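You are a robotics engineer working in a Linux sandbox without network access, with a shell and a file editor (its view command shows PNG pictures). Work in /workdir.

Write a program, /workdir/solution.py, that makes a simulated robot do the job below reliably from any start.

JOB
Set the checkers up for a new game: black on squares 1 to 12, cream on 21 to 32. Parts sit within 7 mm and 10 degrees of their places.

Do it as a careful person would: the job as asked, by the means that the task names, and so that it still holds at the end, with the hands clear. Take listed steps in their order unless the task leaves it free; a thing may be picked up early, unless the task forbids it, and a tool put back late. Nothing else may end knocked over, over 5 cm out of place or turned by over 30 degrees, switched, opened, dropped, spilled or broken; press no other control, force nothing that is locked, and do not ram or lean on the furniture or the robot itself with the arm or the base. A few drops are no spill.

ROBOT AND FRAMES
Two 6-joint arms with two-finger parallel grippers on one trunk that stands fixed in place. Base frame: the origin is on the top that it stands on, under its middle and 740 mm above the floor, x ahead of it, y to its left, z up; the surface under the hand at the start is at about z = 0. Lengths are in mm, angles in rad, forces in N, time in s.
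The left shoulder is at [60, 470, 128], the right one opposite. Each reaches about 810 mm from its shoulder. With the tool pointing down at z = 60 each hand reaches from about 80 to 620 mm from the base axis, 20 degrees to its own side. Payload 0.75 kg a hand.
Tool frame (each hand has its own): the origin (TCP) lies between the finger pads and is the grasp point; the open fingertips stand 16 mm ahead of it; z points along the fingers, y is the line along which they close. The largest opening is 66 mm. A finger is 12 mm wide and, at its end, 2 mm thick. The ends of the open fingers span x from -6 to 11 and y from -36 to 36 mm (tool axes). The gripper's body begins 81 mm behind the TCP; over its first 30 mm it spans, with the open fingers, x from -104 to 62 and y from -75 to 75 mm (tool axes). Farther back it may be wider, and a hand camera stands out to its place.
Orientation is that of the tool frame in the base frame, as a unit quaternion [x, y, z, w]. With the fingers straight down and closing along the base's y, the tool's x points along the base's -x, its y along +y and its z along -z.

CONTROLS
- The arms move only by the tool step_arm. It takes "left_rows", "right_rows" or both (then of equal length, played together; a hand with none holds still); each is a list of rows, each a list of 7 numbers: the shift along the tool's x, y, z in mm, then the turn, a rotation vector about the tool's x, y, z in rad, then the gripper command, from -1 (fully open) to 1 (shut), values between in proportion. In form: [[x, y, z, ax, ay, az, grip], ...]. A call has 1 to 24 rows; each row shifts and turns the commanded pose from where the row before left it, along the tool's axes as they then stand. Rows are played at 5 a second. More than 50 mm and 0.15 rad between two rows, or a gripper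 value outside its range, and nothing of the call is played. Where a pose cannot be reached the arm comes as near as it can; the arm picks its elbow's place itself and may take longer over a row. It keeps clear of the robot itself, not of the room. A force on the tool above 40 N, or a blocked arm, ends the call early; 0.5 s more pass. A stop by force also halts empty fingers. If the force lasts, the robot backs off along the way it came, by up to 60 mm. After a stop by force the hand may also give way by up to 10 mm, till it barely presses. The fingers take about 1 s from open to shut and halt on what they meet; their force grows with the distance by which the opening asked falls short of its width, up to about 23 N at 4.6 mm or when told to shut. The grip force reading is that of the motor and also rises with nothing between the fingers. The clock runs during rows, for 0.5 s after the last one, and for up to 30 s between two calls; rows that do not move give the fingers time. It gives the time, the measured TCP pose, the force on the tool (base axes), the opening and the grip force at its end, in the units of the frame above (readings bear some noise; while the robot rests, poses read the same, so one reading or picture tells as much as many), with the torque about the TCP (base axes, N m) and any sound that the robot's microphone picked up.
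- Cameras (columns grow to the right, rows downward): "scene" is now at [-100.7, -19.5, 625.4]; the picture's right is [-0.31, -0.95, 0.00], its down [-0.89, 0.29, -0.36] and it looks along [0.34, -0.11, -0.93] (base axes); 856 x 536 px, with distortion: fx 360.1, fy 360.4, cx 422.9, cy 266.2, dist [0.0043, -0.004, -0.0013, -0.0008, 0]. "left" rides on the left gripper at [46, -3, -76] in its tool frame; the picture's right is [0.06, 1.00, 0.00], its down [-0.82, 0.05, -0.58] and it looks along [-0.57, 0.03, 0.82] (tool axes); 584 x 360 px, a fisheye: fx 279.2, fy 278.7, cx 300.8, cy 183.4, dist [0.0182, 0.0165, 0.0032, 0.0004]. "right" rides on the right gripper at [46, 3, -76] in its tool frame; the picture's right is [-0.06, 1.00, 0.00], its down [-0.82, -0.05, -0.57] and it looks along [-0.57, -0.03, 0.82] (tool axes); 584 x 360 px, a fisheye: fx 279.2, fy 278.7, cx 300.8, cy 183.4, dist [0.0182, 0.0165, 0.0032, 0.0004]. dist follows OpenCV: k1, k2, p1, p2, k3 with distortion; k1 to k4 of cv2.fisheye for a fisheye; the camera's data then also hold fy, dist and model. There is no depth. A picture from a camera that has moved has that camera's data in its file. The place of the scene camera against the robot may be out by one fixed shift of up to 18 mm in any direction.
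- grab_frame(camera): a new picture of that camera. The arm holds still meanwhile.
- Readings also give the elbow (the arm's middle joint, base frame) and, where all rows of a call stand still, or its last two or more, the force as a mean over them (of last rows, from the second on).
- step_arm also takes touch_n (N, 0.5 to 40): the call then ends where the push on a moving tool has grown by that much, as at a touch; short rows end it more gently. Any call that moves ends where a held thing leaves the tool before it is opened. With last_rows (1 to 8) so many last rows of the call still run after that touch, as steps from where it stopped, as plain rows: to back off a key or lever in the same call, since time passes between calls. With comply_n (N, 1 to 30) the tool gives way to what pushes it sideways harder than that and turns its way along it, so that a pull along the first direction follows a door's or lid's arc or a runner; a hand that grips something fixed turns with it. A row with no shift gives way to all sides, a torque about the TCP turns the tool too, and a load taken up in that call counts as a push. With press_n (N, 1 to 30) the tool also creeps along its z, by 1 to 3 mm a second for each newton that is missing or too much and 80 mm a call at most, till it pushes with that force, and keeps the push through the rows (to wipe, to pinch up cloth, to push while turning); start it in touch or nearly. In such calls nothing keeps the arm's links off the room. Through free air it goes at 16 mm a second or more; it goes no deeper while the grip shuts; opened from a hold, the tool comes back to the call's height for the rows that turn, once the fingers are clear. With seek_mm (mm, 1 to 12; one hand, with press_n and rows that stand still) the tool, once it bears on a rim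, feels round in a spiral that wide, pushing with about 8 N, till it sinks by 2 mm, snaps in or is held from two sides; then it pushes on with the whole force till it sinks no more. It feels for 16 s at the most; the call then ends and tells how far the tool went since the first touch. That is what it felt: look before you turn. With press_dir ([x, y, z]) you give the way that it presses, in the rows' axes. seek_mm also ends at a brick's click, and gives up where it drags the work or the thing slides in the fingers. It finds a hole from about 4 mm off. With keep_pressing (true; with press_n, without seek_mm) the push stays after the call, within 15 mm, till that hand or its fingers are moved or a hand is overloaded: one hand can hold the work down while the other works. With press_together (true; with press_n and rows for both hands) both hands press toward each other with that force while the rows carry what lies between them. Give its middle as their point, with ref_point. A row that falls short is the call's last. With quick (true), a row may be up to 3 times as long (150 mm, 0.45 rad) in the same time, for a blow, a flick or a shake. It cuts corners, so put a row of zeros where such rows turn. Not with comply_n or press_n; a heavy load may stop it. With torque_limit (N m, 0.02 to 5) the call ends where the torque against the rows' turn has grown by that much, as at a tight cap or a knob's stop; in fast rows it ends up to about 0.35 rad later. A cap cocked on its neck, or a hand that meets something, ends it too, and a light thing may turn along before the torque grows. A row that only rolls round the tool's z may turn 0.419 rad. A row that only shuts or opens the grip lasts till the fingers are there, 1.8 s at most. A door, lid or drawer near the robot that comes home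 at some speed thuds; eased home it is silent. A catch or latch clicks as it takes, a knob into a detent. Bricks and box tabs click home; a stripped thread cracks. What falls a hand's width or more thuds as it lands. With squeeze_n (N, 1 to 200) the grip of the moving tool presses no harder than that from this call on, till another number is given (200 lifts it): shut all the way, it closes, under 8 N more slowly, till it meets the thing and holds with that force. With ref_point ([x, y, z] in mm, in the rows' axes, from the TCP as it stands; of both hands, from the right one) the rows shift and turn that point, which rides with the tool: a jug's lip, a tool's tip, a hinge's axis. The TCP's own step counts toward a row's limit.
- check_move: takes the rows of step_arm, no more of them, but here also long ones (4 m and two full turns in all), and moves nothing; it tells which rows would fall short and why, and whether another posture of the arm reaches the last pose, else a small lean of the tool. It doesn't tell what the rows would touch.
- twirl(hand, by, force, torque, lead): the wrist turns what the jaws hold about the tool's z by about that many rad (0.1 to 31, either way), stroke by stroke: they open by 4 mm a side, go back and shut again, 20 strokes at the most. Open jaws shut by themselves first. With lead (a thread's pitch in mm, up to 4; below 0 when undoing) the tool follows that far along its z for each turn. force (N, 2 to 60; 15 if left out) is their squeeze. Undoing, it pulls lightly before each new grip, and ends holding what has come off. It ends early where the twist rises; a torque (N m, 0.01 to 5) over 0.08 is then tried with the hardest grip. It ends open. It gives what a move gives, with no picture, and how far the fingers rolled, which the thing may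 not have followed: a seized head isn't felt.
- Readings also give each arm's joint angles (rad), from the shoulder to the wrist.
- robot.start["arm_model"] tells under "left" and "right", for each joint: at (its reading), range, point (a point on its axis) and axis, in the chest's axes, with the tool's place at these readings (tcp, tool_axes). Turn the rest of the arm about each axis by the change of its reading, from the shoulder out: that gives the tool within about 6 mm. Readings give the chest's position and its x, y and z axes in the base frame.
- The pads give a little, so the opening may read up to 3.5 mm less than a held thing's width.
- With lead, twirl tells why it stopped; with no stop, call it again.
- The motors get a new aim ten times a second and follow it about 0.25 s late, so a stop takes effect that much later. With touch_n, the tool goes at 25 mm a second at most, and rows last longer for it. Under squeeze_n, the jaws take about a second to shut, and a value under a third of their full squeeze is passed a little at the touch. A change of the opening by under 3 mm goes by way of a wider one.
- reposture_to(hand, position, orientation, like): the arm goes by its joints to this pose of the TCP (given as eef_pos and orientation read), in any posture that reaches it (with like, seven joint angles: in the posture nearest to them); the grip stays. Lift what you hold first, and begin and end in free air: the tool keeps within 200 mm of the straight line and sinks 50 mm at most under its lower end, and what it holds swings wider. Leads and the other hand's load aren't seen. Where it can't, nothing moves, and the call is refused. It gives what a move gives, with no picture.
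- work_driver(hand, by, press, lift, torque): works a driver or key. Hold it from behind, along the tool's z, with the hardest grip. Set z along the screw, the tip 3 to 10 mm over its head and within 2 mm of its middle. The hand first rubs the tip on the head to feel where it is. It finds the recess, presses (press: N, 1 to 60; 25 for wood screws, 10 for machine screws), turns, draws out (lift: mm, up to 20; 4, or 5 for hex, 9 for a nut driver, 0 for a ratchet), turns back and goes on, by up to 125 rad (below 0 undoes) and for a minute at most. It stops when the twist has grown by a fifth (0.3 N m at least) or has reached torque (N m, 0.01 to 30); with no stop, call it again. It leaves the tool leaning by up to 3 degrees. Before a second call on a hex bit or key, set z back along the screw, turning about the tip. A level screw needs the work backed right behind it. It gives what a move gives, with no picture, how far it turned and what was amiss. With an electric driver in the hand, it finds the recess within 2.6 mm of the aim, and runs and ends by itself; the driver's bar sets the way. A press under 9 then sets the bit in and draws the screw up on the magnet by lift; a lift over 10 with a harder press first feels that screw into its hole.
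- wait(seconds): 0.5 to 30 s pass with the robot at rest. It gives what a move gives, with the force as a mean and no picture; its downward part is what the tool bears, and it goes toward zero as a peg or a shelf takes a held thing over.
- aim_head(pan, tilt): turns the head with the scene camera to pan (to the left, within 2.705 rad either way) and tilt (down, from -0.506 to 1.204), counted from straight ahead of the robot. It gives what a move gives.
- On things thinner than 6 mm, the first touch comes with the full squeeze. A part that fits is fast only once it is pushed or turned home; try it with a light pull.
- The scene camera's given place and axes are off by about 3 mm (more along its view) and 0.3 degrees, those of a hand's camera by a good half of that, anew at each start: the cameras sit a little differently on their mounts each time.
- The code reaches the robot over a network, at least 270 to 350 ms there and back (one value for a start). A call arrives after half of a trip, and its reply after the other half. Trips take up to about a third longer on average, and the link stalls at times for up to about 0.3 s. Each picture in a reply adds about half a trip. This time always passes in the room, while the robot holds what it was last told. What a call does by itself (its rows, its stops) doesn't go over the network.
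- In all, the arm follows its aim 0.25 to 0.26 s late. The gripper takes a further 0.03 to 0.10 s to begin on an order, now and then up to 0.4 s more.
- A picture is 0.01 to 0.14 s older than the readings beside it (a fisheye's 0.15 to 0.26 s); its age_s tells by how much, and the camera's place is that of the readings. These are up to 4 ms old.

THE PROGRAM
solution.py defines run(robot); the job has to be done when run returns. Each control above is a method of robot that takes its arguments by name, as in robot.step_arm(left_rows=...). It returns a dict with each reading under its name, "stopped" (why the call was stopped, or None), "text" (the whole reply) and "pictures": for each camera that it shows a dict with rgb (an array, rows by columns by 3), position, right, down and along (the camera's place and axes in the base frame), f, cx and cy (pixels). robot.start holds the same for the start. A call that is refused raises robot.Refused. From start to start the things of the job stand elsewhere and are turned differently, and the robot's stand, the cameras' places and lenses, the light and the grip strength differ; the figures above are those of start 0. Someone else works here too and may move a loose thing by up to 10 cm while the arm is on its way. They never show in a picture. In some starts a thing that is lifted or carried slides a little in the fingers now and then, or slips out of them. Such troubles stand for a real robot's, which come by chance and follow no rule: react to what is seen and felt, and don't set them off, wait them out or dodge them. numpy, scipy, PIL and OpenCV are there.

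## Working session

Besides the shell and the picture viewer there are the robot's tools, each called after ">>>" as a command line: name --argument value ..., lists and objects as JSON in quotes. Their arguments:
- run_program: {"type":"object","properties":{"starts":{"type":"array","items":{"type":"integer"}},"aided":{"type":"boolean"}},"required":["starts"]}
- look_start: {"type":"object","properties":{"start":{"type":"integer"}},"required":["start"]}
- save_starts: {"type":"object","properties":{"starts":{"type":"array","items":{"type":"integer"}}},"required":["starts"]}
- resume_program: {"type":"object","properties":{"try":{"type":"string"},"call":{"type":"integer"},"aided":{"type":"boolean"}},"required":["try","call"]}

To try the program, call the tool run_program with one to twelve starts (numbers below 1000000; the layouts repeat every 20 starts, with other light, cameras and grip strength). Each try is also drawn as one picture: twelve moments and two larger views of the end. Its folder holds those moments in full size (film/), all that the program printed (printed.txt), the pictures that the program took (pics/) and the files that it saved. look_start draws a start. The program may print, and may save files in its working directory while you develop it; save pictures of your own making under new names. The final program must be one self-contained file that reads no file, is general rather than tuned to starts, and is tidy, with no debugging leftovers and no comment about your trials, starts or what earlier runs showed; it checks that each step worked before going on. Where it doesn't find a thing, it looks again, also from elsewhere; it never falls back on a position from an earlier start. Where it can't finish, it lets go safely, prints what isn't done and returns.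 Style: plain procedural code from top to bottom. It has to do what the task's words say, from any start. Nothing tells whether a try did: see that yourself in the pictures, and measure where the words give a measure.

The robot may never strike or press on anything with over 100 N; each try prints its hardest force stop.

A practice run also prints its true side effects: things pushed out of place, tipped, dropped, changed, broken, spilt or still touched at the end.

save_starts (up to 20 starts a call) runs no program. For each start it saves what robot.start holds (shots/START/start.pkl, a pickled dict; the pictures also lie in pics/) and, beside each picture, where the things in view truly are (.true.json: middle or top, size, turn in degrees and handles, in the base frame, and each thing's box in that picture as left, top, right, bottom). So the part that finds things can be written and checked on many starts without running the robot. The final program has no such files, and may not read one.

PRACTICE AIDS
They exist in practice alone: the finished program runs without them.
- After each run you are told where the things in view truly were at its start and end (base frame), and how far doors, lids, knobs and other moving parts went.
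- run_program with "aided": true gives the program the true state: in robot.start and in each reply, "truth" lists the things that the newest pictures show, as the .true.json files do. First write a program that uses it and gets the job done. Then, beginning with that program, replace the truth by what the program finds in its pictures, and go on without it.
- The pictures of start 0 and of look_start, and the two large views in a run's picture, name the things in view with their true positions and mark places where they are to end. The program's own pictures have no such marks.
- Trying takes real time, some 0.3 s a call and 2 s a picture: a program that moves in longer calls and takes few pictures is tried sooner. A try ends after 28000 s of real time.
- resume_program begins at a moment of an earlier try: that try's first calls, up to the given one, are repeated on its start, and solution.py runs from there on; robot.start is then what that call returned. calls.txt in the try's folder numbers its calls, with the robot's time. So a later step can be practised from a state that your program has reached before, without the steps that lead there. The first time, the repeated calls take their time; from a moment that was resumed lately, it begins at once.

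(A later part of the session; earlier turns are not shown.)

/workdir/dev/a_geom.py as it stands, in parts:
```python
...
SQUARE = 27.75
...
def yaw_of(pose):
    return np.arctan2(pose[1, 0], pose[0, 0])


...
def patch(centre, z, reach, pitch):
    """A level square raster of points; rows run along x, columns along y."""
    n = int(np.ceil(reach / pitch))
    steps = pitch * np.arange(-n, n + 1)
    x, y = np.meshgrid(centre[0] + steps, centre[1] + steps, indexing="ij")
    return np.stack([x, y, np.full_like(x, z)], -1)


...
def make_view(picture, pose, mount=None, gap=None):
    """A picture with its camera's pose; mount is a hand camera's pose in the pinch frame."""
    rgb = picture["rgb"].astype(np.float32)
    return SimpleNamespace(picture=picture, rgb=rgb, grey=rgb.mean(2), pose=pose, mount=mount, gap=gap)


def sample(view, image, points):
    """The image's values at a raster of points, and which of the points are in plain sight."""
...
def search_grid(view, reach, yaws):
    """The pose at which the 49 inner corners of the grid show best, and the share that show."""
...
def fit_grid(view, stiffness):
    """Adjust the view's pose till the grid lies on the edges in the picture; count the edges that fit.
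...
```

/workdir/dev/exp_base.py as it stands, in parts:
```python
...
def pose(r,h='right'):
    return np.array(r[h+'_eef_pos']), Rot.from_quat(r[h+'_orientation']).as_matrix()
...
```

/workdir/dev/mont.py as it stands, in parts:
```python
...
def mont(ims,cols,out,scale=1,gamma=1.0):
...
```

```bash
cd /workdir && ls -la . dev runs && cat dev/a_geom.py
```

```text
.:
total 44
drwxr-xr-x  7 agent agent  4096 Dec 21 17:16 .
drwxr-xr-x 22 root  root   4096 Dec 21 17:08 ..
drwxr-xr-x  2 agent agent  4096 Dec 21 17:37 dev
drwxr-xr-x  2 agent agent  4096 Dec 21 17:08 pics
drwxr-xr-x 16 agent agent  4096 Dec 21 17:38 runs
drwxr-xr-x 22 agent agent  4096 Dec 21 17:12 shots
-rw-r--r--  1 agent agent 13070 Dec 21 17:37 solution.py
drwxr-xr-x  3 agent agent  4096 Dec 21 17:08 start0

dev:
total 56
drwxr-xr-x 2 agent agent 4096 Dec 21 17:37 .
drwxr-xr-x 7 agent agent 4096 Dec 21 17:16 ..
-rw-r--r-- 1 agent agent 8885 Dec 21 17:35 a_geom.py
-rw-r--r-- 1 agent agent 4185 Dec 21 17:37 exp2.py
-rw-r--r-- 1 agent agent 6647 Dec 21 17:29 exp_base.py
-rw-r--r-- 1 agent agent 1633 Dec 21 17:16 exp_common.py
-rw-r--r-- 1 agent agent  571 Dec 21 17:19 mont.py
-rw-r--r-- 1 agent agent 1404 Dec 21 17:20 t1.py
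-rw-r--r-- 1 agent agent  875 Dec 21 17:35 t2.py
-rw-r--r-- 1 agent agent 3665 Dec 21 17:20 vis0.py

runs:
total 64
drwxr-xr-x 16 agent agent 4096 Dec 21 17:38 .
drwxr-xr-x  7 agent agent 4096 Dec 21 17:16 ..
drwxr-xr-x  3 agent agent 4096 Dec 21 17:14 002_start11
drwxr-xr-x  4 agent agent 4096 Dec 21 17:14 003_start11
drwxr-xr-x  4 agent agent 4096 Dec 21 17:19 004_start10
drwxr-xr-x  4 agent agent 4096 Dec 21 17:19 004_start11
drwxr-xr-x  4 agent agent 4096 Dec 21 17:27 005_start11
drwxr-xr-x  4 agent agent 4096 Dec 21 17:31 006_start7
drwxr-xr-x  4 agent agent 4096 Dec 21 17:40 007_start0
drwxr-xr-x  4 agent agent 4096 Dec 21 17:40 007_start10
drwxr-xr-x  4 agent agent 4096 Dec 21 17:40 007_start14
drwxr-xr-x  4 agent agent 4096 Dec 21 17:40 007_start16
drwxr-xr-x  4 agent agent 4096 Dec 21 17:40 007_start18
drwxr-xr-x  4 agent agent 4096 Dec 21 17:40 007_start3
drwxr-xr-x  4 agent agent 4096 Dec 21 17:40 007_start5
drwxr-xr-x  4 agent agent 4096 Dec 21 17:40 007_start8
"""Set the checkers up for a new game: black on squares 1 to 12, cream on 21 to 32.

The head camera finds the board. From then on the board's own grid tells, in every hand
picture, where the fingers truly are; the arm's readings only bridge the way between pictures.

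Board frame: origin in the middle of the playing surface, x toward squares 1 to 4, z up.
Pinch frame: the tool's axes, with the origin midway between the ends of the fingers.
Poses are 4 x 4 matrices, lengths are in mm.
"""
from types import SimpleNamespace

import cv2
import numpy as np
from scipy.optimize import least_squares, linear_sum_assignment
from scipy.spatial.transform import Rotation

SQUARE = 27.75
FIELD = 4 * SQUARE              # half the width of the playing field
BOARD = 125.0                   # half the width of the board with its frame
BOARD_HEIGHT = 18.0
MAN_RADIUS = 10.5
MAN_HEIGHT = 5.5
HOMES = {"black": range(1, 13), "cream": range(21, 33)}

PINCH = np.array([4.0, 0.0, 16.0])      # the pinch point in the tool frame
PAD = 5.0                       # half the width of a finger's end
FULL_GAP = 66.0


# ---------------------------------------------------------------- geometry

def frame(axes, origin):
    pose = np.eye(4)
    pose[:3, :3], pose[:3, 3] = axes, origin
    return pose


def transform(pose, points):
    return np.asarray(points) @ pose[:3, :3].T + pose[:3, 3]


def turn(yaw):
    return Rotation.from_euler("z", yaw).as_matrix()


def yaw_of(pose):
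    return np.arctan2(pose[1, 0], pose[0, 0])


def wrap(angle):
    return (angle + np.pi) % (2 * np.pi) - np.pi


def apart(a, b):
    return np.linalg.norm(np.asarray(a)[..., :2] - np.asarray(b)[..., :2], axis=-1)


def square_centre(number):
    row, k = divmod(number - 1, 4)
    return SQUARE * np.array([3.5 - row, 2 * k + row % 2 - 3.5])


def is_dark(points):
    return np.floor(points[..., :2] / SQUARE).sum(-1) % 2 == 1


def patch(centre, z, reach, pitch):
    """A level square raster of points; rows run along x, columns along y."""
    n = int(np.ceil(reach / pitch))
    steps = pitch * np.arange(-n, n + 1)
    x, y = np.meshgrid(centre[0] + steps, centre[1] + steps, indexing="ij")
    return np.stack([x, y, np.full_like(x, z)], -1)


# ---------------------------------------------------------------- pictures

def camera_pose(picture):
    axes = np.array([picture["right"], picture["down"], picture["along"]], float).T
    return frame(Rotation.from_matrix(axes).as_matrix(), picture["position"])


def make_view(picture, pose, mount=None, gap=None):
    """A picture with its camera's pose; mount is a hand camera's pose in the pinch frame."""
    rgb = picture["rgb"].astype(np.float32)
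    return SimpleNamespace(picture=picture, rgb=rgb, grey=rgb.mean(2), pose=pose, mount=mount, gap=gap)


def sample(view, image, points):
    """The image's values at a raster of points, and which of the points are in plain sight."""
    picture, k = view.picture, view.picture["dist"]
    rays = (points - view.pose[:3, 3]) @ view.pose[:3, :3]
    x, y = (rays[..., i] / np.maximum(rays[..., 2], 1e-3) for i in (0, 1))
    r2 = np.minimum(x * x + y * y, 4.0) + 1e-12
    if picture["model"] == "fisheye":
        t = np.arctan(np.sqrt(r2))
        scale = t * (1 + k[0] * t ** 2 + k[1] * t ** 4 + k[2] * t ** 6 + k[3] * t ** 8) / np.sqrt(r2)
        u, v = x * scale, y * scale
    else:
        scale = 1 + k[0] * r2 + k[1] * r2 ** 2 + k[4] * r2 ** 3
        u = x * scale + 2 * k[2] * x * y + k[3] * (r2 + 2 * x * x)
        v = y * scale + 2 * k[3] * x * y + k[2] * (r2 + 2 * y * y)
    u = (picture["f"] * u + picture["cx"]).astype(np.float32)
    v = (picture["fy"] * v + picture["cy"]).astype(np.float32)
    values = cv2.remap(image, u, v, cv2.INTER_CUBIC, borderMode=cv2.BORDER_REPLICATE)
    seen = (r2 < 2.6) & (u > 1) & (v > 1) & (u < image.shape[1] - 2) & (v < image.shape[0] - 2)
    if view.mount is not None:
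        rays = rays @ view.mount[:3, :3].T
        hit = view.mount[:3, 3] - rays * view.mount[2, 3] / np.maximum(rays[..., 2:], 1e-3)
        ahead, beside = -hit[..., 0], np.abs(hit[..., 1]) - view.gap / 2
        seen &= ((ahead < 0.2 * beside - PAD - 3) |
                 (beside < np.maximum(ahead - PAD, 0) * (0.04 + 0.0064 * view.gap) - 1.5))
    return values, seen


# ---------------------------------------------------------------- finding the board

def search_grid(view, reach, yaws):
    """The pose at which the 49 inner corners of the grid show best, and the share that show."""
    pitch = SQUARE / 12
    grey, seen = sample(view, view.grey, patch((0, 0), 0, reach + 1.5 * FIELD, pitch))
    level = np.log(np.maximum(cv2.GaussianBlur(grey, (0, 0), 0.5), 0) + 10)
    middle, n = len(level) // 2, int(reach / pitch)
    distance = apart(patch((0, 0), 0, n, 1), (0, 0)) * pitch
    best = (-np.inf, None)
    for yaw in yaws:
        warp = cv2.getRotationMatrix2D((middle, middle), -np.degrees(yaw), 1)
        img = cv2.warpAffine(level, warp, level.shape)
        ok = cv2.erode(cv2.warpAffine(seen.astype(np.float32), warp, level.shape), np.ones((5, 5)))[2:-2, 2:-2] > 0.9
        diagonals = (img[:-4, :-4], img[4:, 4:]), (img[:-4, 4:], img[4:, :-4])
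        corner = [ok * (np.clip((np.minimum(*light) - sum(dark) / 2) / 0.5, 0, 1) - 0.4)
                  for light, dark in (diagonals, diagonals[::-1])]
        total = np.zeros(distance.shape, np.float32)
        for i in range(-3, 4):
            for j in range(-3, 4):
                row, col = middle - 2 - n + 12 * i, middle - 2 - n + 12 * j
                total += corner[(i + j) % 2][row:row + 2 * n + 1, col:col + 2 * n + 1]
        total = cv2.GaussianBlur(total, (0, 0), 1.2) - 0.1 * distance / reach
        i, j = np.unravel_index(total.argmax(), total.shape)
        if total[i, j] > best[0]:
            best = (total[i, j], frame(turn(yaw), turn(yaw) @ [(i - n) * pitch, (j - n) * pitch, 0]))
    return best[1], best[0] / (0.6 * 49)


def grid_edges():
    """Points on the edges between squares, with their normals from dark to light."""
    along = [(j + t) * SQUARE for j in range(-4, 4) for t in (0.15, 0.5, 0.85)]
    across = np.array([[i * SQUARE, a, 0] for i in range(-3, 4) for a in along])
    points = np.vstack([across, across[:, [1, 0, 2]]])
    normals = np.repeat(np.eye(3)[:2], len(across), 0)
    normals[is_dark(points + normals)] *= -1
    return points, normals


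def fit_grid(view, stiffness):
    """Adjust the view's pose till the grid lies on the edges in the picture; count the edges that fit.

    stiffness holds the camera's tilt to what was expected.
    """
    points, normals = grid_edges()
    expected = view.pose[2, :3].copy()
    for reach in (8, 5, 3, 1.5):
        pitch = max(reach / 10, 0.25)
        offsets = np.arange(-reach - 1.5, reach + 1.6, pitch)
        profile, seen = sample(view, view.grey, points[:, None] + offsets[:, None] * normals[:, None])
        slope = cv2.GaussianBlur(np.gradient(profile, axis=1), (0, 0), sigmaX=0.7 / pitch, sigmaY=0.01)
        k = slope[:, 1:-1].argmax(1) + 1
        before, peak, after = (slope[np.arange(len(k)), k + d] for d in (-1, 0, 1))
        offset = offsets[k] + pitch * np.clip((before - after) / np.minimum(before - 2 * peak + after, -1e-6) / 2, -1, 1)
        use = seen.all(1) & (np.abs(offset) < reach)
        if use.sum() < 12:
            return 0, len(points)
        use &= peak > 0.3 * np.percentile(peak[use], 70)
        rays = (points + offset[:, None] * normals - view.pose[:3, 3])[use] @ view.pose[:3, :3]

        def adjusted(x):
            return frame(Rotation.from_rotvec(x[3:] / 200).as_matrix() @ view.pose[:3, :3], view.pose[:3, 3] + x[:3])

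        def misfit(x):
            pose = adjusted(x)
            ways = rays @ pose[:3, :3].T
            hits = pose[:3, 3] - ways * pose[2, 3] / ways[:, 2:]
            off = ((hits - points[use]) * normals[use]).sum(1)
            return np.append(off / np.sqrt(1 + (4 * off / reach) ** 2) , stiffness * (pose[2, :3] - expected))

        fit = least_squares(misfit, np.zeros(6), max_nfev=30)
        view.pose = adjusted(fit.x)
    return int((np.abs(fit.fun[:-3]) < 0.3).sum()), int(seen.all(1).sum())


def lock_on(view, reach, yaws, stiffness):
    """Find the board within reach of where the view expects it; False if it does not show."""
    expected = view.pose
    found, _ = search_grid(view, reach, yaws)
    view.pose = np.linalg.inv(found) @ view.pose
    fit_grid(view, stiffness)
    found, share = search_grid(view, 2.2 * SQUARE, [0, np.pi / 2] if np.ptp(yaws) > 1 else [0])
    found[:3, 3] = SQUARE * np.round(found[:3, 3] / SQUARE)
    view.pose = np.linalg.inv(found) @ view.pose
    fitting, in_sight = fit_grid(view, stiffness)
    view.quality = (round(float(share), 2), fitting, in_sight)
    if fitting >= max(25, 0.35 * in_sight):
        return True
    view.pose = expected
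    return False
```

```bash
cd /workdir && cat dev/exp2.py && cat dev/mont.py && cat dev/t2.py
```

```text
import pickle
np.set_printoptions(suppress=True,precision=2,linewidth=200)
LOG=[]
DOWN=np.diag([-1.0,1.0,-1.0])
def tool_pose(reply,side):
    return frame(Rotation.from_quat(reply[side+'_orientation']).as_matrix(),reply[side+'_eef_pos'])
def read_pose(bot):
    return tool_pose(bot.reply,bot.side)@frame(np.eye(3),PINCH)
def hand_pose(bot):
    read=read_pose(bot)
    return np.linalg.inv(bot.board)@frame(bot.twist@read[:3,:3],read[:3,3]+bot.shift)
def rows_between(start,goal,gap,stride):
    spin=Rotation.from_matrix(start[:3,:3].T@goal[:3,:3]).as_rotvec()
    way=goal[:3,3]-start[:3,3]
    n=int(max(1,np.ceil(np.linalg.norm(way)/stride),np.ceil(np.linalg.norm(spin)/0.12)))
    return [[*map(float,way@start[:3,:3]@Rotation.from_rotvec(spin*i/n).as_matrix()/n),*map(float,spin/n),1-2*gap/FULL_GAP] for i in range(n)]
def drive(bot,goal,stride=30,rest=1,**kw):
    rows=rows_between(bot.aim,goal,bot.gap,stride)+rest*rows_between(goal,goal,bot.gap,1)
    for i in range(0,len(rows),24):
        bot.reply=bot.robot.step_arm(**{bot.side+'_rows':rows[i:i+24]},**kw)
    bot.aim=goal
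    if bot.reply['stopped'] or 'short' in bot.reply['text']: print('STOP',bot.reply['text'])
def move_to(bot,xyz,yaw=0,pitch=0,**kw):
    pose=bot.board@frame(turn(yaw)@DOWN@Rotation.from_euler('y',-pitch).as_matrix(),xyz)
    drive(bot,frame(bot.twist.T@pose[:3,:3],pose[:3,3]-bot.shift)@frame(np.eye(3),-PINCH),**kw)
def nudge(bot,d,**kw):
    drive(bot,frame(bot.aim[:3,:3],bot.aim[:3,3]+bot.board[:3,:3]@np.array(d,float)),**kw)
def look(bot,tag,reach=40):
    r=bot.robot.grab_frame(camera=bot.side)
    pic=r['pictures'][bot.side]
    prior=hand_pose(bot)@bot.mount
    view=make_view(pic,prior,bot.mount,bot.reply[bot.side+'_finger_gap'])
    ok=lock_on(view,reach,np.radians([-7.5,-5,-2.5,0,2.5,5,7.5]),10)
    if ok:
        true=bot.board@view.pose@np.linalg.inv(bot.mount); read=read_pose(bot)
        bot.shift=true[:3,3]-read[:3,3]; bot.twist=true[:3,:3]@read[:3,:3].T
    print(tag,ok,view.quality,'at',hand_pose(bot)[:3,3],'shift',bot.shift,'twist',np.degrees(Rotation.from_matrix(bot.twist).as_rotvec()))
    LOG.append(dict(tag=tag,pic=pic,prior=prior,pose=view.pose,ok=ok,mount=bot.mount,gap=view.gap,truth=r.get('truth'),board=bot.board))
    return view
def run(robot):
    st=robot.start
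    bot=SimpleNamespace(robot=robot,reply=st,side='left',gap=66,twist=np.eye(3),shift=np.zeros(3))
    bot.aim=tool_pose(st,'left')
    drive(bot,frame(DOWN,[330,430,250]))
    bot.side='right'; bot.aim=tool_pose(bot.reply,'right')
    bot.mount=np.linalg.inv(tool_pose(st,'right')@frame(np.eye(3),PINCH))@camera_pose(st['pictures']['right'])
    pic=st['pictures']['scene']
    v=make_view(pic,np.linalg.inv(frame(np.eye(3),[300,0,18]))@camera_pose(pic))
    lock_on(v,450,np.radians(np.arange(-90,90,2.5)+1),2000)
    B=camera_pose(pic)@np.linalg.inv(v.pose)
    bot.board=frame(turn(yaw_of(B)),[B[0,3],B[1,3],18])
    move_to(bot,[-70,0,220]); look(bot,'over',60)
    for x,y in ((-110,60),(-20,60),(70,60),(70,-60),(-20,-60),(-110,-60)):
        move_to(bot,[x,y,150]); look(bot,'high')
    for x,y in ((-85,-50),(-85,50),(-10,50),(-10,-50),(65,-50),(65,50)):
        move_to(bot,[x,y,100]); look(bot,'low')
    move_to(bot,[100,0,150],pitch=0.25); look(bot,'far')
    move_to(bot,[160,-170,100]); look(bot,'tips')
    bot.gap=36
    move_to(bot,[160,-170,100],rest=3); look(bot,'tips')
    move_to(bot,[60,-170,40]); look(bot,'side')
    move_to(bot,[*square_centre(13),40]); look(bot,'hover')
    move_to(bot,[*square_centre(18),30]); look(bot,'hover')
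    for h in (15,6):
        nudge(bot,np.array([*square_centre(18),h])-hand_pose(bot)[:3,3],stride=4)
    look(bot,'near')
    nudge(bot,[0,0,-14],stride=1,touch_n=6,rest=0)
    print('touch',bot.reply['stopped'],bot.reply['right_contact_force'],hand_pose(bot)[:3,3],bot.reply['time'])
    look(bot,'touch')
    for i in range(2):
        bot.reply=robot.wait(seconds=0.5); print(bot.reply['right_mean force'],hand_pose(bot)[:3,3])
    bot.aim=tool_pose(bot.reply,'right')
    nudge(bot,[0,0,50]); print('after',(bot.aim[:3,3]-tool_pose(bot.reply,'right')[:3,3]))
    look(bot,'up')
    pickle.dump(LOG,open('log.pkl','wb'))
import sys, cv2, numpy as np
def mont(ims,cols,out,scale=1,gamma=1.0):
    ims=[cv2.resize(i,None,fx=scale,fy=scale,interpolation=cv2.INTER_CUBIC) if scale!=1 else i for i in ims]
    h=max(i.shape[0] for i in ims); w=max(i.shape[1] for i in ims)
    rows=(len(ims)+cols-1)//cols
    M=np.zeros((rows*h,cols*w,3),np.uint8)
    for k,i in enumerate(ims):
        if i.ndim==2: i=cv2.cvtColor(i,cv2.COLOR_GRAY2BGR)
        if gamma!=1: i=(255*(i/255.)**gamma).astype(np.uint8)
        M[k//cols*h:k//cols*h+i.shape[0],k%cols*w:k%cols*w+i.shape[1]]=i
    cv2.imwrite(out,M)
import sys,time; sys.path.insert(0,'dev')
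from a_geom import *; from mont import *
import pickle, json
np.set_printoptions(suppress=True,precision=2,linewidth=200)
ims=[]
for i in range(20):
    s=pickle.load(open(f'shots/{i}/start.pkl','rb'))
    t=np.array([x['centre'] for x in json.load(open(f'shots/{i}/pics/000_scene.true.json'))['things']])
    true=(t[0]+t[10])/2-[0,0,3]
    pic=s['pictures']['scene']
    t0=time.time()
    B0=frame(np.eye(3),[300,0,18])
    v=make_view(pic,np.linalg.inv(B0)@camera_pose(pic))
    ok=lock_on(v,450,np.radians(np.arange(-90,90,2.5)+1),2000)
    B=camera_pose(pic)@np.linalg.inv(v.pose)
    print(i,ok,v.quality,B[:3,3]-true,np.degrees(yaw_of(B)).round(2),np.degrees(B[:2,2]),'%.1fs'%(time.time()-t0))
    im,_=sample(v,pic['rgb'][...,::-1].copy(),patch((-20,40),-15,260,1.46))
    ims.append(im[::-1,::-1])
mont(ims,5,'/tmp/a.png')
```

```bash
cd /workdir && cat > dev/show.py <<'E'
import sys; sys.path.insert(0,'dev')
from mont import *
import pickle
L=pickle.load(open(f'runs/007_start{sys.argv[1]}/log.pkl','rb'))
mont([l['pic']['rgb'][...,::-1].copy() for l in L],4,'/tmp/a.png',scale=0.8)
print([ (i,l['tag']) for i,l in enumerate(L)])
for l in L[:8]:
    print(l['tag'],[(t['name'],t['centre']) for t in l['truth']['things']] if l['truth'] else None)
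E
python dev/show.py 0 | cut -c1-1500; cat runs/007_start0/printed.txt | cut -c1-200
```

```text
[(0, 'over'), (1, 'high'), (2, 'high'), (3, 'high'), (4, 'high'), (5, 'high'), (6, 'high'), (7, 'low'), (8, 'low'), (9, 'low'), (10, 'low'), (11, 'low'), (12, 'low'), (13, 'far'), (14, 'tips'), (15, 'tips'), (16, 'side'), (17, 'hover'), (18, 'hover'), (19, 'near'), (20, 'touch'), (21, 'up')]
over True (0.64, 253, 334) at [-60.56   8.43 220.88] shift [10.22  9.88  3.77] twist [ 1.07  0.36 -0.41]
high True (0.48, 189, 268) at [-109.73   60.12  153.41] shift [ 9.62 10.54  4.44] twist [ 0.98  0.7  -0.54]
high True (0.51, 210, 256) at [-20.1   58.2  147.12] shift [10.73 11.34  3.36] twist [ 0.89  0.52 -0.57]
high True (0.31, 137, 152) at [ 68.44  58.01 147.43] shift [ 9.7  11.4   2.96] twist [ 0.96 -0.19 -0.34]
high True (0.31, 126, 143) at [ 71.28 -59.14 146.28] shift [10.98 10.88  2.71] twist [ 0.95 -0.41 -0.55]
high True (0.49, 193, 238) at [-17.58 -61.63 147.45] shift [11.1  10.06  2.21] twist [ 1.27  0.11 -0.47]
high True (0.48, 183, 255) at [-110.17  -59.1   149.42] shift [ 9.51 10.77  3.03] twist [ 0.97  0.36 -0.43]
low True (0.51, 207, 258) at [-84.05 -50.83 101.15] shift [10.02 10.56  3.01] twist [ 1.12  0.35 -0.48]
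low True (0.51, 201, 268) at [-85.05  47.32  99.97] shift [ 9.31 10.87  4.11] twist [ 1.13  0.51 -0.65]
low True (0.44, 197, 224) at [-9.32 48.16 98.34] shift [10.3  11.1   3.18] twist [ 0.98  0.36 -0.6 ]
low True (0.41, 181, 209) at [ -7.35 -50.97  95.87] shift [10.77 10.49  2.18] twist [ 1.3   0.04 -0.66]
low True (0.31, 135, 142) at [ 63.1  -51.97  99.38] shift [10.52 10.92  2.38] twist [ 1.06 -0.61 -0.58]
low True (0.34, 142, 181) at [35.58 74.28 99.05] shift [-17.89  38.64   3.63] twist [ 1.13 -0.02 -0.57]
far False (0.01, 0, 336) at [ 99.36   0.23 142.75] shift [-17.89  38.64   3.63] twist [ 1.13 -0.02 -0.57]
tips False (0.0, 0, 336) at [ 156.16 -169.97   98.46] shift [-17.89  38.64   3.63] twist [ 1.13 -0.02 -0.57]
tips False (0.0, 0, 336) at [ 157.3  -169.67   98.27] shift [-17.89  38.64   3.63] twist [ 1.13 -0.02 -0.57]
side True (0.08, 37, 60) at [   6.89 -172.63   37.25] shift [-70.66  36.99   1.77] twist [ 0.77 -0.52 -0.71]
hover True (0.16, 72, 82) at [ 95.51 -98.1   41.13] shift [11.82 10.69  2.19] twist [ 0.79 -0.4  -0.84]
hover True (0.3, 134, 155) at [-13.59 -43.    28.73] shift [10.7  11.13  2.27] twist [ 1.03  0.12 -0.81]
near True (0.26, 121, 135) at [-14.26 -40.08   5.81] shift [10.66 11.35  2.5 ] twist [ 1.09 -0.04 -0.84]
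STOP time: 59.8
left_eef_pos: [325.4, 430.6, 247.3]
left_orientation: [-0.003, 1.0, -0.009, -0.003]
left_contact_force: [1.0, 0.3, 0.7]
left_moment: [0.03, 0.09, -0.01]
left_finger_gap: 66.0
left_finger_force: 0.1
left_joint angles: [0.134, -0.297, 0.0, 1.819, 0.017, 1.623, 0.138]
left_elbow: [31.4, 474.6, 431.8]
right_eef_pos: [245.8, -210.7, 33.0]
right_orientation: [-0.009, 1.0, -0.007, -0.002]
right_contact_force: [-0.2, -0.2, 1.1]
right_moment: [0.11, -0.13, 0.03]
right_finger_gap: 35.6
right_finger_force: 0.0
right_joint angles: [0.953, 0.096, 0.0, 2.152, -0.007, 0.908, 0.939]
right_elbow: [110.2, -396.8, 422.5]
right joints allow a turn about the tool's z of: [2.094, -4.014]
chest position: [-0.0, 0.1, 128.1]
chest axes: [[1.0, 0.0, 0.0], [0.0, 1.0, 0.0], [0.0, 0.0, 1.0]]
head pan, tilt: [-0.318, 1.201]
stopped in row 8 (right hand): the force on the tool changed by as much as was asked; the commanded pose now lies on the row's line, as far along as the tool got
touch stopped in row 8 (right hand): the force on the tool changed by as much as was asked; the commanded pose now lies on the row's line, as far along as the tool got [-0.2, -0.2, 1.1] [-14.9  -41.28
touch True (0.25, 115, 132) at [-15.02 -41.36   1.7 ] shift [10.54 11.27  2.68] twist [ 1.03 -0.08 -0.78]
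[0.89, 1.27, 0.02] [-15.32 -41.69   1.7 ]
[1.51, 2.61, 0.78] [-15.32 -41.79   1.7 ]
after [2.3 3.2 6.5]
up True (0.33, 147, 166) at [-17.67 -45.66  44.89] shift [10.75 10.92  2.3 ] twist [ 1.19 -0.09 -0.71]Traceback (most recent call last):
  File "/workdir/dev/show.py", line 8, in <module>
    print(l['tag'],[(t['name'],t['centre']) for t in l['truth']['things']] if l['truth'] else None)
                                                     ~~~~~~~~~~^^^^^^^^^^
TypeError: list indices must be integers or slices, not str
```

View /tmp/a.png

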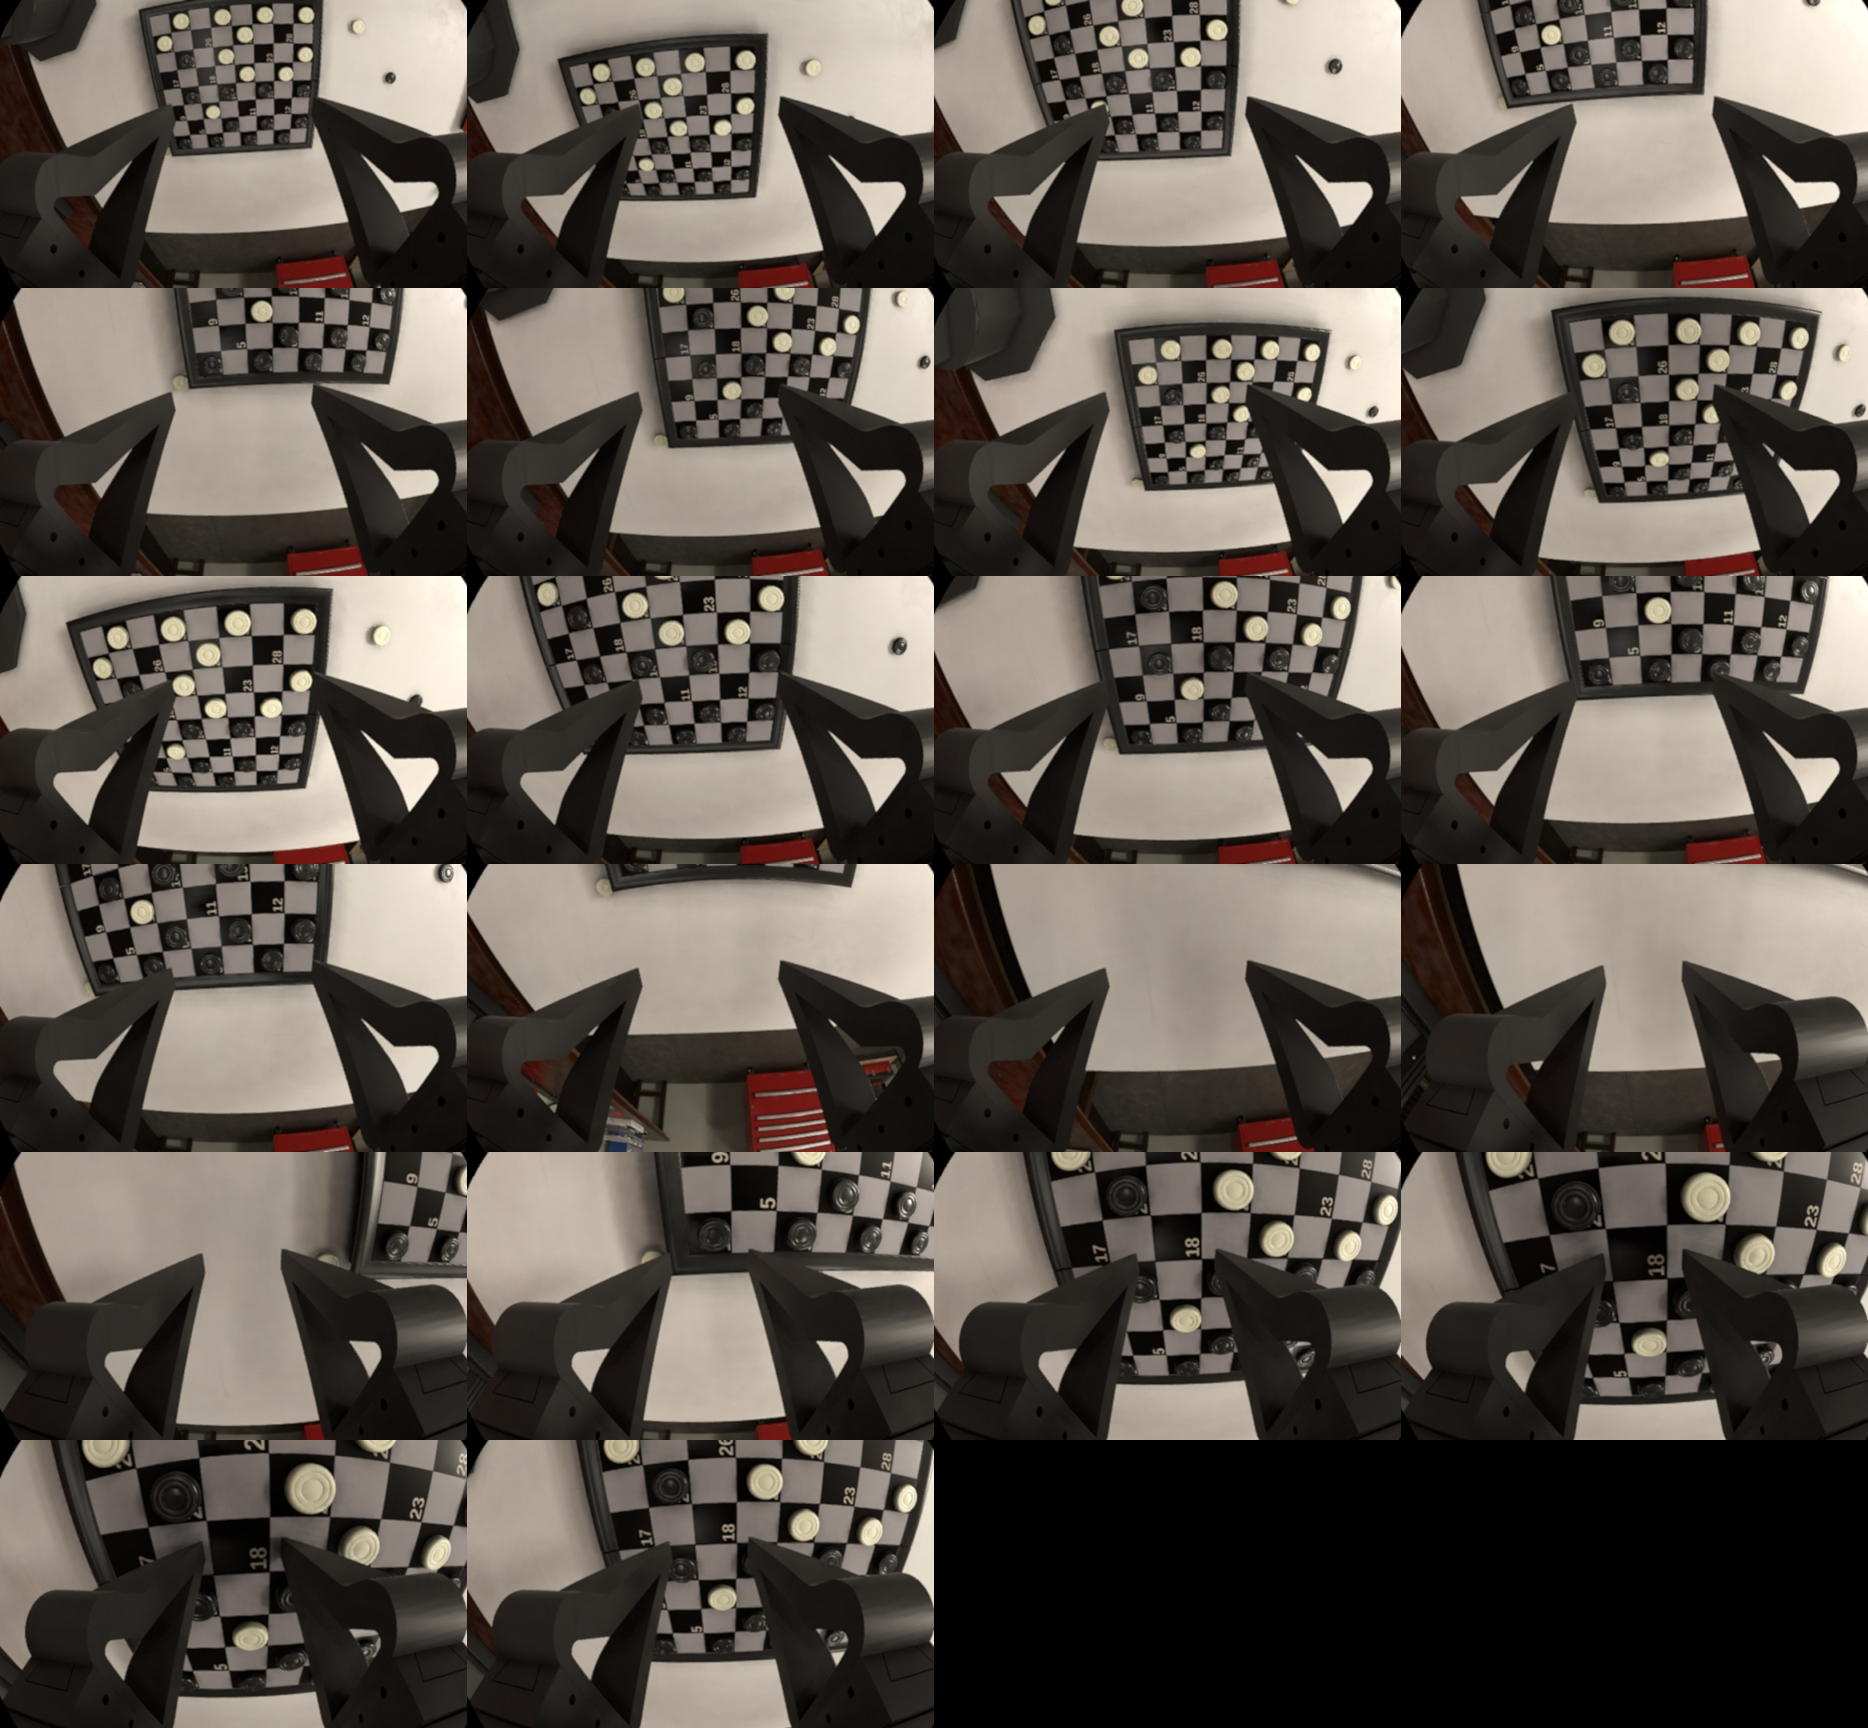

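```bash
cd /workdir && cat > dev/t3.py <<'E'
import sys,time; sys.path.insert(0,'dev')
from a_geom import *; from mont import *
import pickle, json
np.set_printoptions(suppress=True,precision=2,linewidth=200)
L=pickle.load(open('runs/007_start0/log.pkl','rb'))
print(L[0]['truth'])
l=L[12]
v=make_view(l['pic'],l['prior'],l['mount'],l['gap'])
f,s=search_grid(v,40,np.radians([-7.5,-5,-2.5,0,2.5,5,7.5])); print(f[:3,3],np.degrees(yaw_of(f)),s)
f,s=search_grid(v,40,np.radians([0])); print(f[:3,3],np.degrees(yaw_of(f)),s)
ims=[]
im,seen=sample(v,l['pic']['rgb'][...,::-1].copy(),patch((0,0),0,160,0.5)); im[~seen]//=3; ims.append(im[::-1,::-1])
print(fit_grid(v,10),v.pose[:3,3]-l['prior'][:3,3])
f,s=search_grid(v,2.2*SQUARE,np.radians([0])); print(f[:3,3],np.degrees(yaw_of(f)),s)
im,seen=sample(v,l['pic']['rgb'][...,::-1].copy(),patch((0,0),0,160,0.5)); im[~seen]//=3; ims.append(im[::-1,::-1])
mont(ims,2,'/tmp/a.png')
E
python dev/t3.py | cut -c1-3000
```

```text
[{'name': 'checker', 'centre': [351.0, -262.0, 21.0], 'size': [21.0, 21.0, 6.0], 'yaw': 4.0, 'tilt': 0, 'foot_top_z': [18.0, 23.0]}, {'name': 'checker', 'centre': [351.0, -206.0, 21.0], 'size': [21.0, 21.0, 6.0], 'yaw': -68.0, 'tilt': 0, 'foot_top_z': [18.0, 23.0]}, {'name': 'checker', 'centre': [352.0, -151.0, 21.0], 'size': [21.0, 21.0, 6.0], 'yaw': -33.0, 'tilt': 0, 'foot_top_z': [18.0, 23.0]}, {'name': 'checker', 'centre': [351.0, -95.0, 21.0], 'size': [21.0, 21.0, 6.0], 'yaw': -170.0, 'tilt': 0, 'foot_top_z': [18.0, 23.0]}, {'name': 'checker', 'centre': [323.0, -178.0, 21.0], 'size': [21.0, 21.0, 6.0], 'yaw': -28.0, 'tilt': 0, 'foot_top_z': [18.0, 23.0]}, {'name': 'checker', 'centre': [323.0, -123.0, 21.0], 'size': [21.0, 21.0, 6.0], 'yaw': 18.0, 'tilt': 0, 'foot_top_z': [18.0, 23.0]}, {'name': 'checker', 'centre':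 [324.0, -68.0, 21.0], 'size': [21.0, 21.0, 6.0], 'yaw': 91.0, 'tilt': 0, 'foot_top_z': [18.0, 23.0]}, {'name': 'checker', 'centre': [156.0, -234.0, 21.0], 'size': [21.0, 21.0, 6.0], 'yaw': 104.0, 'tilt': 0, 'foot_top_z': [18.0, 23.0]}, {'name': 'checker', 'centre': [157.0, -178.0, 21.0], 'size': [21.0, 21.0, 6.0], 'yaw': -132.0, 'tilt': 0, 'foot_top_z': [18.0, 23.0]}, {'name': 'checker', 'centre': [158.0, -123.0, 21.0], 'size': [21.0, 21.0, 6.0], 'yaw': -86.0, 'tilt': 0, 'foot_top_z': [18.0, 23.0]}, {'name': 'checker', 'centre': [158.0, -68.0, 21.0], 'size': [21.0, 21.0, 6.0], 'yaw': -5.0, 'tilt': 0, 'foot_top_z': [18.0, 23.0]}, {'name': 'checker', 'centre': [184.0, -262.0, 21.0], 'size': [21.0, 21.0, 6.0], 'yaw': -61.0, 'tilt': 0, 'foot_top_z': [18.0, 23.0]}, {'name': 'checker', 'centre': [184.0, -151.0, 21.0], 'size': [21.0, 21.0, 6.0], 'yaw': -107.0, 'tilt': 0, 'foot_top_z': [18.0, 23.0]}, {'name': 'checker', 'centre': [212.0, -178.0, 21.0], 'size': [21.0, 21.0, 6.0], 'yaw': -17.0, 'tilt': 0, 'foot_top_z': [18.0, 23.0]}, {'name': 'checker', 'centre': [214.0, -68.0, 21.0], 'size': [21.0, 21.0, 6.0], 'yaw': -79.0, 'tilt': 0, 'foot_top_z': [18.0, 23.0]}, {'name': 'checker', 'centre': [270.0, -234.0, 21.0], 'size': [21.0, 21.0, 6.0], 'yaw': -128.0, 'tilt': 0, 'foot_top_z': [18.0, 23.0]}]
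[ 30.06 -27.75   0.  ] 0.0 0.31928532323399345
[ 30.06 -27.75   0.  ] 0.0 0.31928532323399345
(146, 153) [0.51 0.41 1.32]
[ 27.75 -27.75   0.  ] 0.0 0.3332378420473267
```

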